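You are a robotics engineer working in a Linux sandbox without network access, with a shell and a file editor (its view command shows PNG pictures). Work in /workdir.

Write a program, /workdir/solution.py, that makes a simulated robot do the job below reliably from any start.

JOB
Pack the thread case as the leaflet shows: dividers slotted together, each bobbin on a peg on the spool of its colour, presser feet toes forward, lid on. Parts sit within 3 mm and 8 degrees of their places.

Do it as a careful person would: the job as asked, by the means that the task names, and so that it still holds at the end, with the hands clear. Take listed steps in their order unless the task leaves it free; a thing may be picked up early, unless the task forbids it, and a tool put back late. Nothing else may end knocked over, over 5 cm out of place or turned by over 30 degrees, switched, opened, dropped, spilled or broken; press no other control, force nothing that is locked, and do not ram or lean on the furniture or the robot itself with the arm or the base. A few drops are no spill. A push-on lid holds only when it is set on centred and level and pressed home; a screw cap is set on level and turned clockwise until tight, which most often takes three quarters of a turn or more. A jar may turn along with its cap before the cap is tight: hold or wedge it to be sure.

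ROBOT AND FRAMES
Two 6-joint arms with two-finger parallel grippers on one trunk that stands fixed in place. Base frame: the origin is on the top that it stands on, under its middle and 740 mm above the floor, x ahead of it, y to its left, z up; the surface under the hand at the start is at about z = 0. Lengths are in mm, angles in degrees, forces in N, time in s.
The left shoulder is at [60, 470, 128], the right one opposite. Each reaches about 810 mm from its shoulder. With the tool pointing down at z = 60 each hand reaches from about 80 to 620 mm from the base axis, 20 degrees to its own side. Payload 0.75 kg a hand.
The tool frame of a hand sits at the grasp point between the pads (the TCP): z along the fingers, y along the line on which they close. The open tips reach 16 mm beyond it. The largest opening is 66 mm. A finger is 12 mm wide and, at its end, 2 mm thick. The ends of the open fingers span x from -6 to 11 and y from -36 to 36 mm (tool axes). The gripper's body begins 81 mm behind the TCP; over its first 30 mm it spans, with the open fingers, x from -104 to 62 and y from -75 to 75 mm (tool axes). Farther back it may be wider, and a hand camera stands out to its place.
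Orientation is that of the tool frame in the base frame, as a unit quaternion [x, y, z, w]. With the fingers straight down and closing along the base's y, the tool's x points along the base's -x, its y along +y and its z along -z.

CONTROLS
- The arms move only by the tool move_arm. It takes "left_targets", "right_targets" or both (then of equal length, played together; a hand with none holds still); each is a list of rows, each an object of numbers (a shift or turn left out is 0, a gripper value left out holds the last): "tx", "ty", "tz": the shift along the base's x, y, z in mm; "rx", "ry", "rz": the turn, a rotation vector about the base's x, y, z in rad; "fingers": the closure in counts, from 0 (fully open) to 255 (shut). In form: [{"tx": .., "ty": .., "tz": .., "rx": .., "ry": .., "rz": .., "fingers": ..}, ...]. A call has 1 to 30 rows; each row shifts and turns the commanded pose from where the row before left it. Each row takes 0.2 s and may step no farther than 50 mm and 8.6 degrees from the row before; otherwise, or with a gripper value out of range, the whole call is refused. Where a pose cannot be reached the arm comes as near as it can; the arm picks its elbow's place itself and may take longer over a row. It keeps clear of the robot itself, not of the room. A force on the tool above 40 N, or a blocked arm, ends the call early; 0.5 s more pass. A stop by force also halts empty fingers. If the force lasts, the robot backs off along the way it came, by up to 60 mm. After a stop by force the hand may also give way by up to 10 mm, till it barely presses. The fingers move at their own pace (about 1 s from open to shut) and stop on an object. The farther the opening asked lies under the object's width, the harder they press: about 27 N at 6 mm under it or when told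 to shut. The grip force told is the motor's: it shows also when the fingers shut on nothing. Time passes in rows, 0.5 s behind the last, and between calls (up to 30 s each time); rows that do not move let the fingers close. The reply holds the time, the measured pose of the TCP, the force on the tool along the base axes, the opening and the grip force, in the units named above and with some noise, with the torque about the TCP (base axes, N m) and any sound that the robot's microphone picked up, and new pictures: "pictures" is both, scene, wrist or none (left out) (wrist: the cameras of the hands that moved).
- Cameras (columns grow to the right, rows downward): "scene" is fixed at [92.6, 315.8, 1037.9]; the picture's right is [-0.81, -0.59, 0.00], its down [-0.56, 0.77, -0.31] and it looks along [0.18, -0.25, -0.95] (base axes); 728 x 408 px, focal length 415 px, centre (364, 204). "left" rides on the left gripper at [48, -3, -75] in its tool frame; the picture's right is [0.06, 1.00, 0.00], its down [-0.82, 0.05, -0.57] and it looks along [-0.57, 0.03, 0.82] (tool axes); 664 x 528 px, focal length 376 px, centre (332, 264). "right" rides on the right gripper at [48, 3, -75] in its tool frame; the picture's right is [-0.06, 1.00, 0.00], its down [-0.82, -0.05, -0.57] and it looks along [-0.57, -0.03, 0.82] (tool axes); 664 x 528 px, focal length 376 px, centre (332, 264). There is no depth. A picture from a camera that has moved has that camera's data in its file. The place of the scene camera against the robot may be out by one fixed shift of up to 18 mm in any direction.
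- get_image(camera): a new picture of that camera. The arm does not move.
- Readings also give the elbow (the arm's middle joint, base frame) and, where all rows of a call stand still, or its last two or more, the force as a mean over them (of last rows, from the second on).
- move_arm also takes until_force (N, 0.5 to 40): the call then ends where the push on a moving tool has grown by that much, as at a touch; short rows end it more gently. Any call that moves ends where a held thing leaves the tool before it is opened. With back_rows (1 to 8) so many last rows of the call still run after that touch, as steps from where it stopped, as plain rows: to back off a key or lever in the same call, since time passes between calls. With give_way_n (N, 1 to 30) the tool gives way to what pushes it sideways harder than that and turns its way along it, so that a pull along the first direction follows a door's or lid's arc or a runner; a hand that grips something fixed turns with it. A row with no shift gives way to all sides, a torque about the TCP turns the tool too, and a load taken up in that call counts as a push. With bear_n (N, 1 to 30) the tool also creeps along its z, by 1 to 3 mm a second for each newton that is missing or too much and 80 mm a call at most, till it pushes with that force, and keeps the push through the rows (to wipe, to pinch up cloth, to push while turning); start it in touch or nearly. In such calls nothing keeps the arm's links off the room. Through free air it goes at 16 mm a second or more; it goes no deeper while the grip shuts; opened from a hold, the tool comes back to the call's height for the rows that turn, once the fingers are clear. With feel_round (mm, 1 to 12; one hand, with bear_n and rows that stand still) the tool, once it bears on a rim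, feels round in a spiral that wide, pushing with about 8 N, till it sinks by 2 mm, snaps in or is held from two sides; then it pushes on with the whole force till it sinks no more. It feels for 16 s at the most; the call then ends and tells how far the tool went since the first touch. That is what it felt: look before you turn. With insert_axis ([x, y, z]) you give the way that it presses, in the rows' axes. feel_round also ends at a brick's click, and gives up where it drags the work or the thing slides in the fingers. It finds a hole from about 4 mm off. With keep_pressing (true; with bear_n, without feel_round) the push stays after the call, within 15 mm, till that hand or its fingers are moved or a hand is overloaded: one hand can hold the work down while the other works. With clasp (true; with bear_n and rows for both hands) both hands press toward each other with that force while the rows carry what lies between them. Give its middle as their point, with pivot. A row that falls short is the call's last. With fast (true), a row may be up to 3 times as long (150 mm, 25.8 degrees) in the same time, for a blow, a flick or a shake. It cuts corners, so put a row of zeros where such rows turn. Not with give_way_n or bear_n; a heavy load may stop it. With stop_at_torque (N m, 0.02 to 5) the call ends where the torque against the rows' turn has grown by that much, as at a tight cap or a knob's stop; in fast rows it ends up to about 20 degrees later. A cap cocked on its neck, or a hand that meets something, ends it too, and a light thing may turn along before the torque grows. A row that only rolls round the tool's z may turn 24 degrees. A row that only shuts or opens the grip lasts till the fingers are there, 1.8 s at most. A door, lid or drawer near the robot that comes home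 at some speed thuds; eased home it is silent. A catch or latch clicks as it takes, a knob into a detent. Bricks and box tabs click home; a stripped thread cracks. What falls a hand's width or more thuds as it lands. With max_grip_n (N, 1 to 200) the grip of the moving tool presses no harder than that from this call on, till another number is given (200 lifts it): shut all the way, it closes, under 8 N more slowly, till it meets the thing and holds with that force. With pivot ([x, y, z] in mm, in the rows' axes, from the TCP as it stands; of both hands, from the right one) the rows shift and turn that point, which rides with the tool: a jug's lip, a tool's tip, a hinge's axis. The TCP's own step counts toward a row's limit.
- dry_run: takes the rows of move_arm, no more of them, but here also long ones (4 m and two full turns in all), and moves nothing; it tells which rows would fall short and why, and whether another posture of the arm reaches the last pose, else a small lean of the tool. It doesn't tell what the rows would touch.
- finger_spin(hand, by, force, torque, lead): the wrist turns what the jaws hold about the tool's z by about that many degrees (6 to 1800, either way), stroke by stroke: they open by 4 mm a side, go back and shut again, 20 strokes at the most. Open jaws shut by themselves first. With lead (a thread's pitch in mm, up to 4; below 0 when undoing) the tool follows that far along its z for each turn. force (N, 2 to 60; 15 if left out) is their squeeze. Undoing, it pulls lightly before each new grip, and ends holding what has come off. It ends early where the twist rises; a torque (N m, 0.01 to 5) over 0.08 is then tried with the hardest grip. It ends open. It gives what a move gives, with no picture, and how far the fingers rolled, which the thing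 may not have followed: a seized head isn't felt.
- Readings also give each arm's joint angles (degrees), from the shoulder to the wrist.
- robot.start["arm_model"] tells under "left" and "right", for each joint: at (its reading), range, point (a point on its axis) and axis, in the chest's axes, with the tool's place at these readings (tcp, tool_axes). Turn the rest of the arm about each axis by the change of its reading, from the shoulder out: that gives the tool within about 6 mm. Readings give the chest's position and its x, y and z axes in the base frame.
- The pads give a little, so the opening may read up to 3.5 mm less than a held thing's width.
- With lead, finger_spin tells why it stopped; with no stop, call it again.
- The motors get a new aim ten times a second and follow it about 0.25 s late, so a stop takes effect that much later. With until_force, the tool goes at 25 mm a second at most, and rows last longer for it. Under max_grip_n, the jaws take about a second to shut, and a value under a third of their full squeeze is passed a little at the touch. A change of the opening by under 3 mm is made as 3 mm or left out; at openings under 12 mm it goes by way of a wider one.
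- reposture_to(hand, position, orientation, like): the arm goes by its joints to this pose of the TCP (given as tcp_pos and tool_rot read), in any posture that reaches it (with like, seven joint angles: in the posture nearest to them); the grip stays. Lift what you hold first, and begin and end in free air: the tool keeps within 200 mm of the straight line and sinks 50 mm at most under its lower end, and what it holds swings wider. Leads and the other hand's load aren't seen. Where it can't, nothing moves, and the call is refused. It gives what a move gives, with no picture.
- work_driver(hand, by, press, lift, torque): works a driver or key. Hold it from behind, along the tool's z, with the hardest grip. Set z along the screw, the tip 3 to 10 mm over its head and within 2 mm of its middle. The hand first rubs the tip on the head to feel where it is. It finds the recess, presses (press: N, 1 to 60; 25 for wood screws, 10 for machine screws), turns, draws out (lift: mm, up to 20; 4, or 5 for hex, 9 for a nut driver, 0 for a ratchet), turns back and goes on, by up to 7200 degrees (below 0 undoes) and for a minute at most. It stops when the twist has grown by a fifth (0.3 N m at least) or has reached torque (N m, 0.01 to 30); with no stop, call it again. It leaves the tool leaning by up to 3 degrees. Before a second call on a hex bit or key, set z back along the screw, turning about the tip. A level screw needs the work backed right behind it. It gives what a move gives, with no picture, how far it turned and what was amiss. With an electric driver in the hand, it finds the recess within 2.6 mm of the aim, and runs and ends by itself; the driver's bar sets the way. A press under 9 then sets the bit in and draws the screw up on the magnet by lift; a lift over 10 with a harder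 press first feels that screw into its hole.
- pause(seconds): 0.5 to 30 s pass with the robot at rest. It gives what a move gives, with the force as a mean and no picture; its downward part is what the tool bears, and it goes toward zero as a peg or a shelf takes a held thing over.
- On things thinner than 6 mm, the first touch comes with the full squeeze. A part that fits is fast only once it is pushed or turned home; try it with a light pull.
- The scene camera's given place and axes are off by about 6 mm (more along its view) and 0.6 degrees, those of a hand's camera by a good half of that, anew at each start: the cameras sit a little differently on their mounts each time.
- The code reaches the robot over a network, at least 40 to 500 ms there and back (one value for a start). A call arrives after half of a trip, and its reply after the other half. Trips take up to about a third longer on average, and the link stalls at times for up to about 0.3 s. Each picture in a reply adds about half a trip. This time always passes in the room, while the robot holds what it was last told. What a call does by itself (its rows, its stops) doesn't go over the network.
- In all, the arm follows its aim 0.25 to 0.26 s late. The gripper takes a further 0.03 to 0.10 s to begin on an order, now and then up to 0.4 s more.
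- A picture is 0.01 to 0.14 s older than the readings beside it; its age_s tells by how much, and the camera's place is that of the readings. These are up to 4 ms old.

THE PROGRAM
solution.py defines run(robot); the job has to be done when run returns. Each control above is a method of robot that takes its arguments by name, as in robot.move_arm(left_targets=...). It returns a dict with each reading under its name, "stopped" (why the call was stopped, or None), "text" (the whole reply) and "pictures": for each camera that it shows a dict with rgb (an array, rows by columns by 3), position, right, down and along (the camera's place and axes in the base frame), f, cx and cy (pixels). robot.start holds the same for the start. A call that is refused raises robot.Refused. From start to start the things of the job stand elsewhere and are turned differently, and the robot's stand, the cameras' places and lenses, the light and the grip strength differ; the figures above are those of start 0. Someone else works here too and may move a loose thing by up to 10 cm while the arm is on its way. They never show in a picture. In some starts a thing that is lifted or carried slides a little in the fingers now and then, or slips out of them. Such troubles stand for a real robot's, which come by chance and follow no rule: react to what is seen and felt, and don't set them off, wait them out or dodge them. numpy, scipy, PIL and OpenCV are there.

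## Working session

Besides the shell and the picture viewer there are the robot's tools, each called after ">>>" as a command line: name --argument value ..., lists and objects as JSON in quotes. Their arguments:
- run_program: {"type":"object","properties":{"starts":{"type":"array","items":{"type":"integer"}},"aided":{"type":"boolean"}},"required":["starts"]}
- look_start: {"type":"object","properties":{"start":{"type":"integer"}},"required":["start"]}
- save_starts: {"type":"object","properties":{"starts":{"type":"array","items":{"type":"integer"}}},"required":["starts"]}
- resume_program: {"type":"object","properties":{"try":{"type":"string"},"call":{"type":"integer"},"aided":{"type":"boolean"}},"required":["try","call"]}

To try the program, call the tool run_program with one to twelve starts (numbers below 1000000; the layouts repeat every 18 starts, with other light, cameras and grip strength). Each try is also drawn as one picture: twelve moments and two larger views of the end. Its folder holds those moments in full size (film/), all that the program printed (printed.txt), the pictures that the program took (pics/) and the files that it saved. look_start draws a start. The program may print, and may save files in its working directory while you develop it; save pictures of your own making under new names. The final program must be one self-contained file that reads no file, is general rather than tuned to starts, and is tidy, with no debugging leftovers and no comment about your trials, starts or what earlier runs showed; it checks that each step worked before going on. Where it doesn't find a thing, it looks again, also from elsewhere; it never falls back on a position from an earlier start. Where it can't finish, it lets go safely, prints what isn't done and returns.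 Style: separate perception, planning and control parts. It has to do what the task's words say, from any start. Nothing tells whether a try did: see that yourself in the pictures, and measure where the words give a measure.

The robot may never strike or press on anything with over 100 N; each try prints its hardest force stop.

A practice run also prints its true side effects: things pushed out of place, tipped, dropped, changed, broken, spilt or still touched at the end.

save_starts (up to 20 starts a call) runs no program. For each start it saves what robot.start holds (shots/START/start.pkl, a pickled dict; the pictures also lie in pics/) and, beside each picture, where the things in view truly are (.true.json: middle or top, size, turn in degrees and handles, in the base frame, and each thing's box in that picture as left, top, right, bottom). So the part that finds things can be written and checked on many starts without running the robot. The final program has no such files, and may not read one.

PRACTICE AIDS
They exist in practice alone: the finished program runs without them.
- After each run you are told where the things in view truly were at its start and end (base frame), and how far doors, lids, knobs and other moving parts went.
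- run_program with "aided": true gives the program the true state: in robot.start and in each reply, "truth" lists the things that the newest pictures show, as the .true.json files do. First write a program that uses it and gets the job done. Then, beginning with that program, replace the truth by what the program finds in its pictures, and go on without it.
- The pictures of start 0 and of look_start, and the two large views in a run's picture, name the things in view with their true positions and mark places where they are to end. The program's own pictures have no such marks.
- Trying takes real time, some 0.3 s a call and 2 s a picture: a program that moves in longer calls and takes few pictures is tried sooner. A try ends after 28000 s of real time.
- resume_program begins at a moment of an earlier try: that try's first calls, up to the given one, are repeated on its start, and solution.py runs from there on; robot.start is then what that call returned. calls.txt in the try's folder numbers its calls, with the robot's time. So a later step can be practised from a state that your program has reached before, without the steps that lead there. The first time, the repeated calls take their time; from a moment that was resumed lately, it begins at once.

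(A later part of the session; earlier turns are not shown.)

```bash
cd /workdir/dev && cat p6_world.py
```

```text
# ============================================================================
# Perception: the things on the table
# ============================================================================

class Thing(Frame):
    """A part, holder or fixture. Its parent is the table, the thing that carries it, or a tool."""

    def __init__(self, name, kind):
        self.name, self.kind, self.parent, self.local = name, kind, None, None
        self.lost, self.handled = True, False

    def rides_on(self, other):
        return self is other or isinstance(self.parent, Thing) and self.parent.rides_on(other)

    def rides_on_table(self):
        return self.parent.rides_on_table() if isinstance(self.parent, Thing) else not isinstance(self.parent, Tool)

    def level(self):
        """A frame with upright axes at the thing's middle, in the thing's own frame."""
        return pose(self.kind.shape.middle, self.pose[:3, :3].T)

    def slack(self):
        """How the thing may have shifted unseen: a doubt, and the pose in the thing that it is about."""
        turn = min(300 / self.kind.shape.radius, 9)
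        if isinstance(self.parent, Tool):
            return (2.5, 0.3, 3.5, 1, turn + 3, 1), inverse(self.local) @ pose(BITE)
        if self.handled:
            return (3, 3, 2, turn / 2, turn / 2, turn / 2), self.level()
        return np.array([6, 6, 0.2, 0.2, 0.2, turn]) / (1 + isinstance(self.parent, Thing)), self.level()


class Sighting:
    """Where a thing may be: how well it matches there, what it rests on, and its pose on the table."""

    def __init__(self, score, parent, t):
        self.score, self.parent, self.pose = score, parent, t


class World:
    """Keeps the belief about all things up to date with the pictures."""

    RESTING = (0.15, 0.3, 0.3)
    SURE, CONFIRMED, LIKELY = 0.72, 0.5, 0.3

    def __init__(self, belief, hands):
        self.belief, self.hands, self.things = belief, hands, []
        self.table = belief.add(Frame(None, np.eye(4)), (0.001, 0.001, 1.5, 0.1, 0.1, 0.001))
        self.overhead, self.finger_fits, self.false_leads = None, {hand: 0 for hand in hands}, []
        self.wall = Thing('wall', BACK_WALL)
        self.set(Thing('pole', POLE), self.table, standing(-8, 0), 0.1, 0.1)
        for hand in hands:
            self.set(Thing('arm base', ARM_BASE), self.table, standing(*hand.linkage.shoulder[:2]), 0.1, 0.1)

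    # -- the things -----------------------------------------------------------

    def set(self, thing, parent, local, mm, degrees, resting=RESTING):
        """Takes a thing to rest at a pose, with a doubt about its place and heading."""
        thing.parent, thing.local, thing.lost = parent, local, False
        self.belief.put(thing, parent, local, (mm, mm, *resting, degrees), thing.level())
        if thing not in self.things:
            self.things.append(thing)

    def known(self):
        lost = [thing for thing in self.things if thing.lost]
        return [thing for thing in self.things if not any(thing.rides_on(other) for other in lost)]

    def load_of(self, thing):
        """What a thing carries, as bodies in its frame."""
        riders = [other for other in self.things if other is not thing and other.rides_on(thing) and not other.lost]
        return [(other.kind.shape, inverse(thing.pose) @ other.pose) for other in riders if other.kind not in (LID, BACK_WALL)]

    def bodies(self, frame, but=None):
        """Shape and pose in a frame of each thing that can hide another; the glass lid, once lifted, is looked through."""
        base = inverse(frame.pose)
        return [(thing.kind.shape, base @ thing.pose) for thing in self.known()
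                if thing is not but and (thing.kind is not LID or thing.parent is self.table)]

    def jostled(self, thing):
        """A thing that was touched may have given way a little, and so may what it rests on."""
        if isinstance(thing, Thing):
            slack, about = thing.slack()
            self.belief.loosen(thing, (0.8, 0.8, 0, 0, 0, 0.5) if thing.rides_on_table() else np.divide(slack, 4), about)
            self.jostled(thing.parent)

    def take_up(self, hand, thing, grasp):
        """The pads centre and square a part; along them it stays where it was."""
        bite = pose(BITE)
        off = step_of(inverse(hand.tool.pose @ bite) @ thing.pose @ grasp @ bite) * (1, 0, 1, 0, 1, 0)
        local = bite @ nudge(off) @ inverse(grasp @ bite)
        self.belief.put(thing, hand.tool, local, (0.6, 0.3, 0.6, 0.8, 1.2, 0.8), inverse(local) @ bite)
        hand.held, thing.handled = thing, True

    # -- views ----------------------------------------------------------------

    def table_in(self, view):
        return inverse(view.camera.pose) @ self.table.pose

    def balanced(self, view):
        table = self.table_in(view)
        pixels = np.argwhere(view.free[::BALANCE_GRID, ::BALANCE_GRID])[:, ::-1] * float(BALANCE_GRID)
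        eye, rays = inverse(table)[:3, 3], view.rays(pixels) @ table[:3, :3]
        x, y, _ = (eye + rays * eye[2] / np.maximum(-rays[:, 2:], 1e-3)).T
        pixels = pixels[(x > AREA[0][0]) & (x < AREA[0][1]) & (np.abs(y) < 560)]
        if len(pixels) > 20:
            balance(view, self.bodies(view.camera), table[:3, 2], pixels)
        return view

    def hand_view(self, hand):
        """The hand's newest picture. The first ones also tell how the camera sits, by the fingers in them."""
        view = View(hand.picture, hand.camera)
        if self.finger_fits[hand] < 4 and hand.gap > 60:
            self.finger_fits[hand] += 1
            fit = fit_edges(view, lambda t: finger_edges(hand.gap), *self.belief.guess(hand.camera, hand.tool))
            self.belief.observe(hand.camera, hand.tool, fit)
        hide_fingers(view, hand.camera.local, hand.gap)
        return self.balanced(view)

    def overhead_view(self, picture):
        if self.overhead is None:
            axes = Rotation.from_matrix(np.array([picture['right'], picture['down'], picture['along']]).T).as_matrix()
            self.overhead = self.belief.add(Frame(None, pose(picture['position'], axes)), (9, 9, 12, 0.5, 0.5, 0.5))
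        view = View(picture, self.overhead)
        for hand in self.hands:
            tool, joints, _ = hand.linkage.frames(hand.tool.q)
            chain = apply(inverse(self.overhead.pose), [*joints[1:4], apply(tool, (-10, 0, -100)), tool[:3, 3]])
            for a, b, width in zip(chain, chain[1:], (130, 110, 130, 120)):
                ends = np.round(view.project(np.array([a, b]))).astype(int)
                cv2.line(view.free, *map(tuple, ends.tolist()), 0, int(width * view.f / a[2]))
        return self.balanced(view)

    def kept(self, view):
        """Gives a view a frame of its own, so that it stays true when the hand moves on."""
        view.camera = self.belief.add(Frame(view.camera, np.eye(4)), np.zeros(6))
        self.belief.attach(view.camera, None)
        return view

    def discard(self, views):
        for view in views:
            if view.camera is not self.overhead:
                self.belief.remove(view.camera)

    # -- measuring ------------------------------------------------------------

    def slid(self, view, thing, reach, yaws):
        """The pose in the camera, within a reach on the table, at which a thing's colours match best."""
        table, now = self.table_in(view), inverse(self.table.pose) @ thing.pose
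        footing = standing(*now[:2, 3])
        group = [(body, inverse(footing) @ now @ t) for body, t in [(thing.kind.shape, np.eye(4))] + self.load_of(thing)]
        held = [(other.kind.shape, inverse(self.table.pose) @ other.pose) for other in self.known()
                if not other.rides_on_table() and other.kind is not LID]
        return table @ slide(view, table, group, footing, reach, yaws, held).pose @ group[0][1]

    def measure(self, view, thing, loose=False):
        """Refines a thing's pose with a view. True if it is there, False if it is not, None if the view cannot tell.

        A loose thing may have been shifted since it was last seen.
        """
        shape, up, others = thing.kind.shape, self.table_in(view)[:3, 2], self.bodies(view.camera, thing)
        guess, cov = self.belief.guess(view.camera, thing)
        doubt = np.sqrt(np.trace(cov[:3, :3]) / 2)
        if view.shows(apply(guess, thing.kind.skin)).mean() < np.clip((doubt - 2) / 8, 0.02, 0.6):
            return None
        if doubt > 6 and thing.rides_on_table():
            guess = self.slid(view, thing, 2.5 * doubt, [0])

        def fitted(start, wider=0):
            return fit_edges(view, lambda t: visible_edges(view, shape, t, others, up), start, 2 * cov + wider)

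        def colours(t):
            return Stencil(view, [(shape, np.eye(4))], t, up, others, 900).scores(t[None])[:, 0]

        fit, shifted, (slack, about) = fitted(guess), False, thing.slack()
        spread = carry_step(about) * slack
        if loose and fit:
            wide = fitted(guess, spread @ spread.T)
            vote = wide and favour(view, shape, fit.pose, wide.pose, up, others)
            shifted = vote is not None and vote + 3 * np.log((wide.match + 0.02) / (fit.match + 0.02)) > 0.35
            self.vote = '%.2f>%.2f v%s' % (fit.match, wide.match if wide else 0, vote and round(vote, 2))
            fit = wide if shifted else fit
        match, weight = colours(fit.pose if fit else guess)
        there = fit is not None and fit.match > 0.13 and match + fit.match > np.clip(doubt / 12, 0.3, 0.55)
        self.last = (fit.match if fit else 0), match, weight, shifted, 0
        if there and loose and shape.radius > 50 and thing.parent is self.table:
            far = fitted(self.slid(view, thing, 110, (-20, 0, 20)), spread @ spread.T)
            if far and far.count > fit.count / 2 and np.abs(apply(far.pose - fit.pose, shape.hull)).max() > 8:
                there = far.match < fit.match or far.match + colours(far.pose)[0] < fit.match + match + 0.1
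                self.last = self.last[:4] + (far.match + colours(far.pose)[0],)
        if there:
            if shifted:
                self.belief.loosen(thing, slack, about)
            self.belief.observe(view.camera, thing, fit)
        return True if there else False if weight > 2 else None

    def face_case(self, case, views):
        """Turns the case's frame so that its label is in front. Gives how clearly the views tell."""
        along = np.r_[np.linspace(-30, 30, 20), np.linspace(-90, -45, 10), np.linspace(45, 90, 10)]
        strip, evidence = np.c_[along, np.full(40, -69), np.full(40, 12)], 0
        for view, side in itertools.product(views, (1, -1)):
            t = inverse(view.camera.pose) @ case.pose @ standing(0, 0, 0, 90 - 90 * side)
            seen = apply(t, strip)
            shown = view.shows(seen) & (cast_all(self.bodies(view.camera, case), seen / seen[:, 2:])[0] > seen[:, 2])
            height = 16 * view.f / seen[10, 2] * (t[:3, 1] @ unit(seen[10]))
            if shown[:20].sum() > 8 and shown[20:].sum() > 4 and height > 3:
                light = view.tones(seen)[:, 2]
                contrast = np.median(light[:20][shown[:20]]) - np.median(light[20:][shown[20:]])
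                evidence += side * np.clip(contrast / 0.3 - 1, -1, 1) * (height - 3)
        if evidence < 0:
            self.belief.turn(case, standing(0, 0, 0, 180))
        return abs(evidence)

    # -- searching ------------------------------------------------------------

    def support(self, xy):
        """What lies under a point of the table, and the height of its top there."""
        best = self.table, 0.0
        for thing in self.known():
            if thing.kind in (CASE, RACK, BOBBIN_STRIP, PEG_STRIP):
                t = inverse(thing.pose) @ self.table.pose
                height = 200 - thing.kind.shape.cast(apply(t, (*xy, 200)), -t[None, :3, 2])[0][0]
                best = (thing, height) if height > best[1] else best
        return best

    def vacant(self, points, kind):
        """Which points over the table are not taken by a known thing; a small part may be in the case or under the glass."""
        free = np.ones(points.shape[:-1], bool)
        for thing in self.known():
            shape = thing.kind.shape
            if thing.rides_on_table() and (thing.kind not in (CASE, LID) or kind.shape.radius > 50):
                local = apply(inverse(thing.pose) @ self.table.pose, np.insert(points[..., :2], 2, 10, -1))
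                low, high = shape.hull.min(0) - (2, 2, 90), shape.hull.max(0) + (2, 2, 90)
                inside = ((local > low) & (local < high)).all(-1)
                if tilt_of(thing.pose) > 30:
                    inside &= np.linalg.norm(local - shape.middle, axis=-1) < shape.radius
                elif shape.round:
                    inside &= np.linalg.norm(local[..., :2], axis=-1) < high[0]
                free &= ~inside
        for other, spot in self.false_leads:
            free &= (other is not kind) | (np.linalg.norm(points[..., :2] - spot, axis=-1) > 15)
        return free

    def seats_for(self, kind):
        """The empty seats of the holders that take this kind."""
        seats = [(holder, seat) for holder in self.known() for holder_kind, poses, kinds in SEATS
                 if holder.kind is holder_kind and kind in kinds for seat in poses]
        return [(holder, seat) for holder, seat in seats
                if not any(thing.parent is holder and np.linalg.norm((thing.local - seat)[:3, 3]) < 9 for thing in self.known())]

    def sightings(self, kind, views, rests, load, near):
        """Where a thing of this kind may be, in its holders' seats or on the table in one of some rests."""
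        views, others, found = [(view, self.table_in(view)) for view in views], self.bodies(self.table), []
        group = [(kind.shape, np.eye(4)), *load]

        def close(points):
            return near is None or np.linalg.norm(points[..., :2] - near, axis=-1) < kind.shape.radius + 15

        for holder, seat in self.seats_for(kind):
            t = inverse(self.table.pose) @ holder.pose @ seat
            if close(t[:3, 3]):
                found.append((holder, sight(views, group, t, 0, [0], others), np.eye(4)))
        solid, clear = ([body for body in others if (body[0] is CASE.shape) == hollow] for hollow in (False, True))
        for xy in spots(views, kind.mark, 12 if near is None else 4, lambda points: self.vacant(points, kind) & close(points), solid, clear):
            parent, height = self.support(xy)
            for rest in rests:
                period = 360 if load or tilt_of(rest) > 1 else 1 if kind.shape.round else 360 / len(kind.turns)
                match = sight(views, [(shape, rest @ t) for shape, t in group], standing(*xy, height),
                              0.4 * kind.mark.radius + 2, np.arange(0, period, 20), others)
                if self.vacant(apply(match.pose @ rest, kind.shape.middle), kind):
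                    found.append((parent, match, rest))
        found = sorted(found, key=lambda each: -each[1].score)[:8]
        return [Sighting(match.score + outline_match(match, kind.shape, rest, others) - 0.08 * (tilt_of(rest) > 1), parent, match.pose @ rest)
                for parent, match, rest in found if match.score > 0.05]

    def adopt(self, thing, sighting, views):
        """Takes a sighting for true and refines it with the views, the nearest first."""
        views = sorted(views, key=lambda view: np.linalg.norm(view.camera.pose[:3, 3] - sighting.pose[:3, 3]))
        unsure = np.sqrt(np.trace(self.belief.guess(None, views[0].camera)[1][:3, :3])) > 12
        local = inverse(sighting.parent.pose) @ self.table.pose @ sighting.pose
        self.set(thing, sighting.parent, local, 20 if unsure else 2.5 + thing.kind.shape.radius / 40, 4)
        for view in views[:8]:
            self.measure(view, thing)

    def find(self, thing, views, least=LIKELY, near=None):
        """Looks for a lost thing, anywhere or near a spot. Gives how well it matched, or 0 if it stays lost."""
        kind, load = thing.kind, self.load_of(thing) or (thing.kind.load if thing not in self.things else [])
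        found = self.sightings(kind, views, kind.rests[:1], load, near)
        if len(kind.rests) > 1 and all(sighting.score < self.SURE for sighting in found):
            found += self.sightings(kind, views, kind.rests[1:], load, near)
        self.found = sorted(found, key=lambda sighting: -sighting.score)
        best = max(found, key=lambda sighting: sighting.score, default=None)
        if best is None or best.score < least:
            return 0
        self.adopt(thing, best, views)
        return best.score

    def find_leaflet(self, leaflet, views):
        """The board stands beyond the things, before the wall, and faces the robot."""
        tables = [(view, self.table_in(view)) for view in views]
        match = sight(tables, [(LEAFLET.shape, np.eye(4))], standing(560, 0, 0, -90), 200, [0], ())
        self.adopt(leaflet, Sighting(match.score, self.table, match.pose), views)
        self.set(self.wall, leaflet, np.eye(4), 0.1, 0.1)
```

```bash
cd /workdir/dev && cat p7_plan.py p8_hand.py
```

```text
# ============================================================================
# Planning: where a hand fits, how to hold a part, and the way there
# ============================================================================

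class Setback(Exception):
    """A step did not work out; the caller looks again and tries anew."""


BITE = np.array([0, 0, 11.0])
WIDEST = 65.9


def heading(position, yaw, pitch):
    """A tool pose that points down, with the fingers leaning ahead by a pitch."""
    return pose(position, spin(2, yaw) @ spin(1, 180 - pitch))


@functools.lru_cache(None)
def gripper_points(gap):
    """Points on the fingers' ends, and on the rest of the gripper, in the tool frame."""
    fingers = [lattice(((-4.9 - 0.37 * up, 4.9 + 0.2 * up), (gap / 2, gap / 2 + 1.5 + 0.45 * up), (16 - up, 16 - up)), 4 + up / 8)
               for up in range(0, 44, 4)]
    roots = lattice(((-30, 30), (gap / 2, gap / 2 + 25), (-78, -36)), 14)
    boxes = (((-38, 38), (-75, 75), (-115, -78)), ((-104, -38), (-22, 22), (-125, -81)),
             ((36, 66), (-17, 17), (-105, -70)), ((-40, 40), (-40, 40), (-250, -115)))
    fingers = np.vstack(fingers)
    return (np.vstack([fingers, fingers * (1, -1, 1)]),
            np.vstack([roots, roots * (1, -1, 1)] + [lattice(box, 16) for box in boxes]))


@functools.lru_cache(None)
def grasps_of(grip, flips):
    """The tool poses, in a part's frame, that meet a grip."""
    poses = [heading((0, 0, 0), 90 * (1 - grip.axis) + flip, pitch) for flip in flips for pitch in np.arange(-180, 180, 7.5)]
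    return np.array([pose(grip.point) @ t @ pose(-BITE) for t in poses])


class Relief:
    """How high things stand over each millimetre of the table, widened by several margins."""

    MARGINS = (0.6, 2, 4, 8, 16)
    CORNER, SIZE = np.array([-200, -800]), np.array([1100, 1600])

    def __init__(self, bodies):
        solids = sorted((apply(t, solid) for shape, t in bodies for solid in shape.solids), key=lambda solid: solid[:, 2].max())
        self.maps = np.zeros((len(self.MARGINS), *self.SIZE[::-1]), np.uint16)
        for layer, margin in zip(self.maps, self.MARGINS):
            layer[:] = 5 * margin
            for solid in solids:
                outline = cv2.convexHull(np.round((solid[:, :2] - self.CORNER) * 16).astype(np.int32))
                height = int(10 * (solid[:, 2].max() + 0.6 * margin))
                cv2.fillConvexPoly(layer, outline, height, shift=4)
                cv2.polylines(layer, [outline], True, height, max(int(2 * margin - 1), 1), shift=4)

    def room(self, poses, points):
        """For each pose, how many of the margins the points keep."""
        placed = points.astype(np.float32) @ poses[:, :3, :3].transpose(0, 2, 1).astype(np.float32)
        placed += (poses[:, None, :3, 3] - np.r_[self.CORNER - 0.5, 0]).astype(np.float32)
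        x, y = (np.clip(placed[..., i].astype(np.int32), 0, self.SIZE[i] - 1) for i in (0, 1))
        cells, heights = y * self.SIZE[0] + x, 10 * placed[..., 2]
        kept, left = np.zeros(len(poses), int), np.arange(len(poses))
        for layer in self.maps:
            left = left[(heights[left] > layer.ravel()[cells[left]]).all(1)]
            kept[left] += 1
        return kept


class Place:
    """Where a part is to rest: a pose in a parent, and the heights over it at which the part enters a close fit."""

    def __init__(self, parent, local, lips=()):
        self.parent, self.local, self.lips, self.depth = parent, local, lips, max(lips, default=0)
        self.hover = max(self.depth + 25, 45)

    @property
    def pose(self):
        return self.parent.pose @ self.local


class Hold:
    """A way to take a part to a place: the hand, the grip, and the tool's pose in the part."""

    def __init__(self, cost, hand, grip, grasp, place):
        self.cost, self.hand, self.grip, self.grasp, self.place = cost, hand, grip, grasp, place


class Planner:
    FINGER_COSTS = np.array([np.inf, 3, 1, 0.3, 0, 0])
    BODY_COSTS = np.array([np.inf, np.inf, np.inf, 4, 0.8, 0])
    TRAVEL_HEIGHT, RELAY_COST = 110, 9

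    def __init__(self, world):
        self.world = world

    def relief(self, but=None):
        return Relief([(thing.kind.shape, thing.pose) for thing in self.world.known() if thing.rides_on_table() and thing is not but])

    @staticmethod
    def strain(hand, tools, bend=15):
        """How awkward each tool pose is for an arm; infinite where it cannot be reached."""
        q = hand.tool.angles(tools)
        lean = np.degrees(np.arccos(np.clip(-tools[..., 2, 2], -1, 1)))
        excess = np.stack([lean / 30, (61 - q[..., 2]) / 18, (q[..., 2] - 150) / 10, (np.abs(q[..., 3]) - 60) / 60,
                           (35 - q[..., 4]) / 15, (q[..., 4] - 110) / 10, (np.abs(q[..., 5]) - 145) / 15])
        return np.where(hand.linkage.allows(q, bend) & (lean < 72), (np.maximum(excess, 0) ** 2).sum(0), np.inf)

    def stances(self, hand, relief, tools, gap, rise):
        """The cost of coming straight down on each tool pose; without a relief, for the arm alone."""
        cost = np.full(tools.shape[:-2], np.inf)
        down = tools[..., 2, 2] < -0.3
        cost[down] = np.maximum(self.strain(hand, tools[down]), 0.7 * self.strain(hand, raised(tools[down], rise), 10))
        if relief is not None:
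            for points, costs in zip(gripper_points(round(min(gap, WIDEST))), (self.FINGER_COSTS, self.BODY_COSTS)):
                usable = np.isfinite(cost)
                cost[usable] += costs[relief.room(tools[usable], points)]
        return cost

    def options(self, kind, t, hands, relief, spread, rise):
        """For a part at a pose: the costs of all grasps (by the part's turn and the grasp) for each hand and grip."""
        flips = (0,) if kind.shape.round else (0, 180)
        return {(hand, grip): self.stances(hand, relief, t @ kind.turns[:, None] @ grasps_of(grip, flips), grip.width + spread, rise)
                for hand in hands for grip in kind.grips}

    @staticmethod
    def join(kind, takes, leaves, place):
        """The cheapest hold that is among the options at both ends."""
        totals = {key: takes[key].min(0) + leaves[key].min(0) + key[1].cost for key in takes}
        hand, grip = key = min(totals, key=lambda key: totals[key].min())
        best = totals[key].argmin()
        grasp = grasps_of(grip, (0,) if kind.shape.round else (0, 180))[best]
        return Hold(totals[key][best], hand, grip, kind.turns[takes[key][:, best].argmin()] @ grasp, place)

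    def direct(self, thing, place, hands):
        kind, relief = thing.kind, self.relief(thing)
        takes = self.options(kind, thing.pose, hands, relief, kind.spread, 30)
        return self.join(kind, takes, self.options(kind, place.pose, hands, relief, 5, place.hover), place)

    def free_spots(self, relief, radius):
        """Bare spots of the table between the arms, those that both reach best first."""
        bare = (relief.maps[0, ::10, ::10] < 10).astype(np.uint8)
        room = 10 * cv2.distanceTransform(bare, cv2.DIST_L2, 5)[::3, ::3]
        spots = np.stack(np.meshgrid(*(np.arange(0, size, 30) for size in Relief.SIZE)), -1) + Relief.CORNER
        x, y = np.moveaxis(spots, -1, 0)
        merit = np.minimum(room - radius, 45) * 3 - np.hypot(x - 60, np.abs(y) + 470)
        usable = (room > radius + 14) & (x > 40) & (x < 520) & (np.abs(y) < 340)
        return spots[usable][np.argsort(-merit[usable])]

    def stopovers(self, thing, relief):
        """Places on the table where a part may be set down on its way."""
        kind, spots = thing.kind, []
        for spot in self.free_spots(relief, np.linalg.norm(kind.shape.hull[:, :2], axis=1).max()):
            if all(np.linalg.norm(spot - other) > 55 for other in spots):
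                spots.append(spot)
        lying = tilt_of(thing.pose) > 30
        poses = [standing(*spot, 0, yaw) @ rest for spot in spots[:14] for rest in kind.rests[:1 + 3 * lying]
                 for yaw in ([0] if kind.shape.round and tilt_of(rest) < 1 else range(0, 360, 30))]
        return [Place(self.world.table, t) for t in poses]

    def transfer(self, thing, place):
        """The hold that takes a part to its place or, if there is no good one, to a stopover."""
        hands, kind, relief = self.world.hands, thing.kind, self.relief(thing)
        takes = self.options(kind, thing.pose, hands, relief, kind.spread, 30)
        leaves = self.options(kind, place.pose, hands, relief, 5, place.hover)
        best = self.join(kind, takes, leaves, place)
        if best.cost < self.RELAY_COST + 3:
            return best

        def via(stop, among):
            there = self.options(kind, stop.pose, hands, among, kind.spread, 30)
            first = self.join(kind, takes, there, stop)
            first.cost += self.join(kind, there, leaves, place).cost + self.RELAY_COST
            return first

        rough = sorted((via(stop, None) for stop in self.stopovers(thing, relief)), key=lambda hold: hold.cost)
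        best = min([best] + [via(hold.place, relief) for hold in rough[:12]], key=lambda hold: hold.cost)
        if not np.isfinite(best.cost):
            raise Setback(f'no way to take the {thing.name} to its place')
        return best

    def turn_at(self, hand, place, relief=None):
        """The cost of setting the held part down at a place, and its best turn there."""
        kind = hand.held.kind
        tools = place.pose @ kind.turns @ inverse(hand.held.local)
        costs = self.stances(hand, relief or self.relief(), tools, hand.gap + 5, place.hover)
        costs = costs + np.nan_to_num(np.abs(hand.tool.angles(tools) - hand.tool.q)[:, 5]) / 500
        return costs.min(), kind.turns[costs.argmin()]

    def lookout(self, hand, tool):
        """A tool pose above and behind another, from which the open hand sees what is there."""
        tools = np.array([raised(tool, up) @ pose((0, 0, -back)) for up, back in ((25, 50), (45, 30), (15, 75), (60, 60), (35, 15), (90, 90))])
        return tools[np.argmin(self.stances(hand, self.relief(), tools, WIDEST, 0) + 0.7 * np.arange(len(tools)))]

    def vantage(self, hand, point, distance, wish):
        """The cost of the best tool pose from which the camera sees a point clear of the fingers, and that pose."""
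        ahead = hand.camera.local[:3, 3] + distance * np.array([-np.sin(0.3), 0, np.cos(0.3)])
        tools = np.array([heading(point, yaw, pitch) @ pose(-ahead) for yaw in range(0, 360, 15) for pitch in range(-15, 60, 15)])
        costs = self.stances(hand, self.relief(), tools, WIDEST, 0) + wish(tools)
        costs = costs + np.nan_to_num(np.abs(hand.tool.angles(tools) - hand.tool.q).max(1)) / 150
        return costs.min(), tools[costs.argmin()]

    def route(self, hand, goal, gap):
        """Joint readings for the way up, across and down to a tool pose."""
        relief, start = self.relief(), hand.tool.pose
        points = [cloud for width in {gap, hand.gap} for cloud in gripper_points(round(width))]
        points = np.vstack(points + ([apply(hand.held.local, hand.held.kind.skin)] if hand.held else []))
        lowest = [apply(t, points)[:, 2].min() for t in (start, goal)]
        near = np.linalg.norm(apply(start, points) - apply(goal, points), axis=1).max() < 110
        for level in [0] * int(near) + list(self.TRAVEL_HEIGHT + np.array([0, 25, 60, 110, 170])):
            ends = [hand.linkage.pulled_in(raised(t, level - low)) if low < level else t for t, low in zip((start, goal), lowest)]
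            a, b = hand.tool.angles(ends[0]) if lowest[0] < level else hand.tool.q, hand.tool.angles(ends[1])
            if hand.linkage.allows(b, 6) and np.isfinite(a).all():
                across = np.array([hand.tool.pose_at(q) for q in np.linspace(a, b, int(np.abs(a - b).max() / 2) + 3)])
                room = relief.room(across, points)
                if room.min() >= min(4, room[0], room[-1]) and room[1:].min() >= 2:
                    return (hand.line(start, ends[0], 40) if lowest[0] < level else []) + [b] + \
                        (hand.line(ends[1], goal, 30) if lowest[1] < level else [])
        raise Setback(f'no clear way for the {hand.side} hand')


# ============================================================================
# Control: one arm with its gripper and camera
# ============================================================================

class Hand:
    """Moves one arm by its joints, making up for their droop and friction."""

    PLAY = np.array([0.27, 0.17, 0.39, 0.05, 0.04, 0.2])
    PLAY_BY_LOAD = np.array([0, 0.063, 0, 0, 0, 0])
    DROOP = np.array([0, 0.06, 0.19, 0, 0.09, 0])
    DROOP_BY_LOAD = np.array([0, 0.14, 0.09, 0, 0, 0])

    def __init__(self, robot, side, belief):
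        self.robot, self.side, self.belief = robot, side, belief
        self.linkage = Linkage(robot.start, side)
        self.sign = 1 if side == 'left' else -1
        self.tool = belief.add(Tool(self.linkage, self.angles_in(robot.start)), Tool.DOUBT)
        mount = pose((49, -2.7 * self.sign, -72.8), spin(0, -2.41 * self.sign) @ spin(1, -35.03) @ spin(2, 90 - 4.2 * self.sign))
        self.camera = belief.add(Frame(self.tool, mount), (3, 3, 5.5, 0.25, 0.25, 0.25))
        self.droop, self.aim, self.held = self.DROOP.copy(), None, None
        self.read(robot.start)

    def angles_in(self, reply):
        """The joint angles, from the joints' and the tool's readings together."""
        told = pose(reply[self.side + '_tcp_pos'], Rotation.from_quat(reply[self.side + '_tool_rot']).as_matrix())
        q = np.delete(reply[self.side + '_joint angles'], 2)
        tool, slopes = self.linkage.tool(q), self.linkage.slopes(q)
        miss = np.r_[told[:3, 3] - tool[:3, 3], step_of(pose(rotation=told[:3, :3] @ tool[:3, :3].T))[3:]]
        return q + np.linalg.solve(slopes.T @ slopes + 6 * np.eye(6), slopes.T @ miss)

    def read(self, reply):
        self.belief.moved(self.tool, self.angles_in(reply))
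        self.gap = reply[self.side + '_finger_gap']
        self.picture = (reply.get('pictures') or {}).get(self.side)

    def anchor(self):
        """Gives the arm a command that is known exactly, right where it stands."""
        self.aim = self.tool.q - self.droop_at(self.tool.q)
        tool = self.linkage.tool(self.aim)
        self.read(self.robot.reposture_to(hand=self.side, position=tool[:3, 3].tolist(),
                                          orientation=Rotation.from_matrix(tool[:3, :3]).as_quat().tolist(),
                                          like=np.insert(self.tool.q, 2, 0).tolist()))

    def droop_at(self, q):
        return self.droop + self.DROOP_BY_LOAD * self.linkage.loads(q)

    def aim_for(self, q, lead):
        aim = q - self.droop_at(q) + lead * (self.PLAY + self.PLAY_BY_LOAD * np.abs(self.linkage.loads(q)))
        aim[2] = max(aim[2], Linkage.STRAIGHT + 5)
        return aim

    def rows_between(self, aims):
        tools = [self.linkage.tool(aim) for aim in aims]
        return np.array([np.r_[b[:3, 3] - a[:3, 3], Rotation.from_matrix(b[:3, :3] @ a[:3, :3].T).as_rotvec()]
                         for a, b in zip(tools, tools[1:])])

    def follow(self, path, gap=None, picture=False, free=True):
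        """Goes through a list of joint readings. Only a free move teaches the arm its droop."""
        if not np.isfinite(path).all():
            raise Setback(f'the {self.side} arm does not reach')
        if self.aim is None:
            self.anchor()
        rows, last, lead = [], self.tool.q, np.zeros(6)
        for q in path:
            lead = np.clip(lead + (q - last) / 0.12, -1, 1)
            start, end = self.aim_for(last, lead), self.aim_for(q, lead)
            for count in itertools.count(max(1, int(np.abs(q - last).max() / 9))):
                leg = self.rows_between([self.aim] + list(np.linspace(start, end, count + 1)[1:]))
                if np.linalg.norm(leg[:, :3], axis=1).max() < 45 and np.linalg.norm(leg[:, 3:], axis=1).max() < 0.145:
                    break
            rows += [dict(zip(('tx', 'ty', 'tz', 'rx', 'ry', 'rz'), row.tolist())) for row in leg]
            last, self.aim = q, end
        if gap is not None:
            rows[0]['fingers'] = self.counts(gap)
        far = np.abs(last - self.tool.q).max() > 15
        self.send(rows + [{}], picture)
        if free:
            self.droop += (self.tool.q - last) * (0.5 if far else 0.25)

    def send(self, rows, picture=False, **options):
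        for first in range(0, len(rows), 30):
            wanted = 'wrist' if picture and first + 30 >= len(rows) else 'none'
            reply = self.robot.move_arm(**{self.side + '_targets': rows[first:first + 30]}, pictures=wanted, **options)
            self.read(reply)
            if reply['stopped'] or 'out of reach' in reply['text']:
                self.aim = None
                raise Setback(f'the {self.side} arm stopped: {reply["stopped"] or "out of reach"}')

    def line(self, start, goal, spacing):
        """Joint readings along the straight way between two poses of the fingers."""
        step = step_of(inverse(start) @ goal)
        count = int(max(np.linalg.norm(step[:3]), 4 * np.linalg.norm(step[3:])) / spacing) + 1
        path = [self.tool.angles(start @ nudge(step * share)) for share in np.arange(1, count + 1) / count]
        if not self.linkage.allows(np.array(path), 3).all():
            raise Setback(f'the {self.side} arm does not reach')
        return path

    def glide(self, goal, spacing=12, **options):
        self.follow(self.line(self.tool.pose, goal, spacing), **options)

    def settle(self, goal, points, within):
        """Small moves till some points of the tool are where the goal has them. A nearly right wrist is left alone."""
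        for _ in range(3):
            now = self.tool.pose
            miss = apply(goal, points) - apply(now, points)
            if np.linalg.norm(miss * (1, 1, 0.4), axis=1).max() < within:
                return
            turn = step_of(pose(rotation=goal[:3, :3] @ now[:3, :3].T))[3:]
            if np.linalg.norm(turn[:2]) > 0.9:
                self.glide(goal)
                continue
            slopes = (carry_step(pose(now[:3, 3] - apply(now, points.mean(0)))) @ self.linkage.slopes(self.tool.q))[[0, 1, 2, 5]]
            step = np.linalg.solve(slopes[:, [0, 1, 2, 5]], np.r_[miss.mean(0), turn[2]])
            self.follow([self.tool.q + np.insert(step, 3, (0, 0))])

    def wiggle(self, seat, top, bottom, width):
        """Lowers the held part from one height over its seat to another, rubbing it to and fro so that it finds its way in."""
        beat = 2 * np.pi * np.arange(1, 29)
        fade = np.minimum(np.arange(27, -1, -1) / 4, 1)
        steps = zip(fade * width * np.sin(beat / 25), fade * width * np.sin(beat / 6), np.linspace(top, bottom, 28), fade * 0.4 * np.sin(beat / 10))
        self.follow([self.tool.angles(seat @ standing(*step) @ inverse(self.held.local)) for step in steps], free=False)

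    def counts(self, gap):
        return float(np.clip(255 * (1 - gap / WIDEST), 0, 255))

    def open(self, gap, picture=False):
        self.send([{'fingers': self.counts(gap)}, {}], picture)

    def shut(self, force, picture=False):
        self.send([{'fingers': 255}, {}], picture, max_grip_n=force)

    def snap(self):
        self.picture = self.robot.get_image(camera=self.side)['pictures'][self.side]
```

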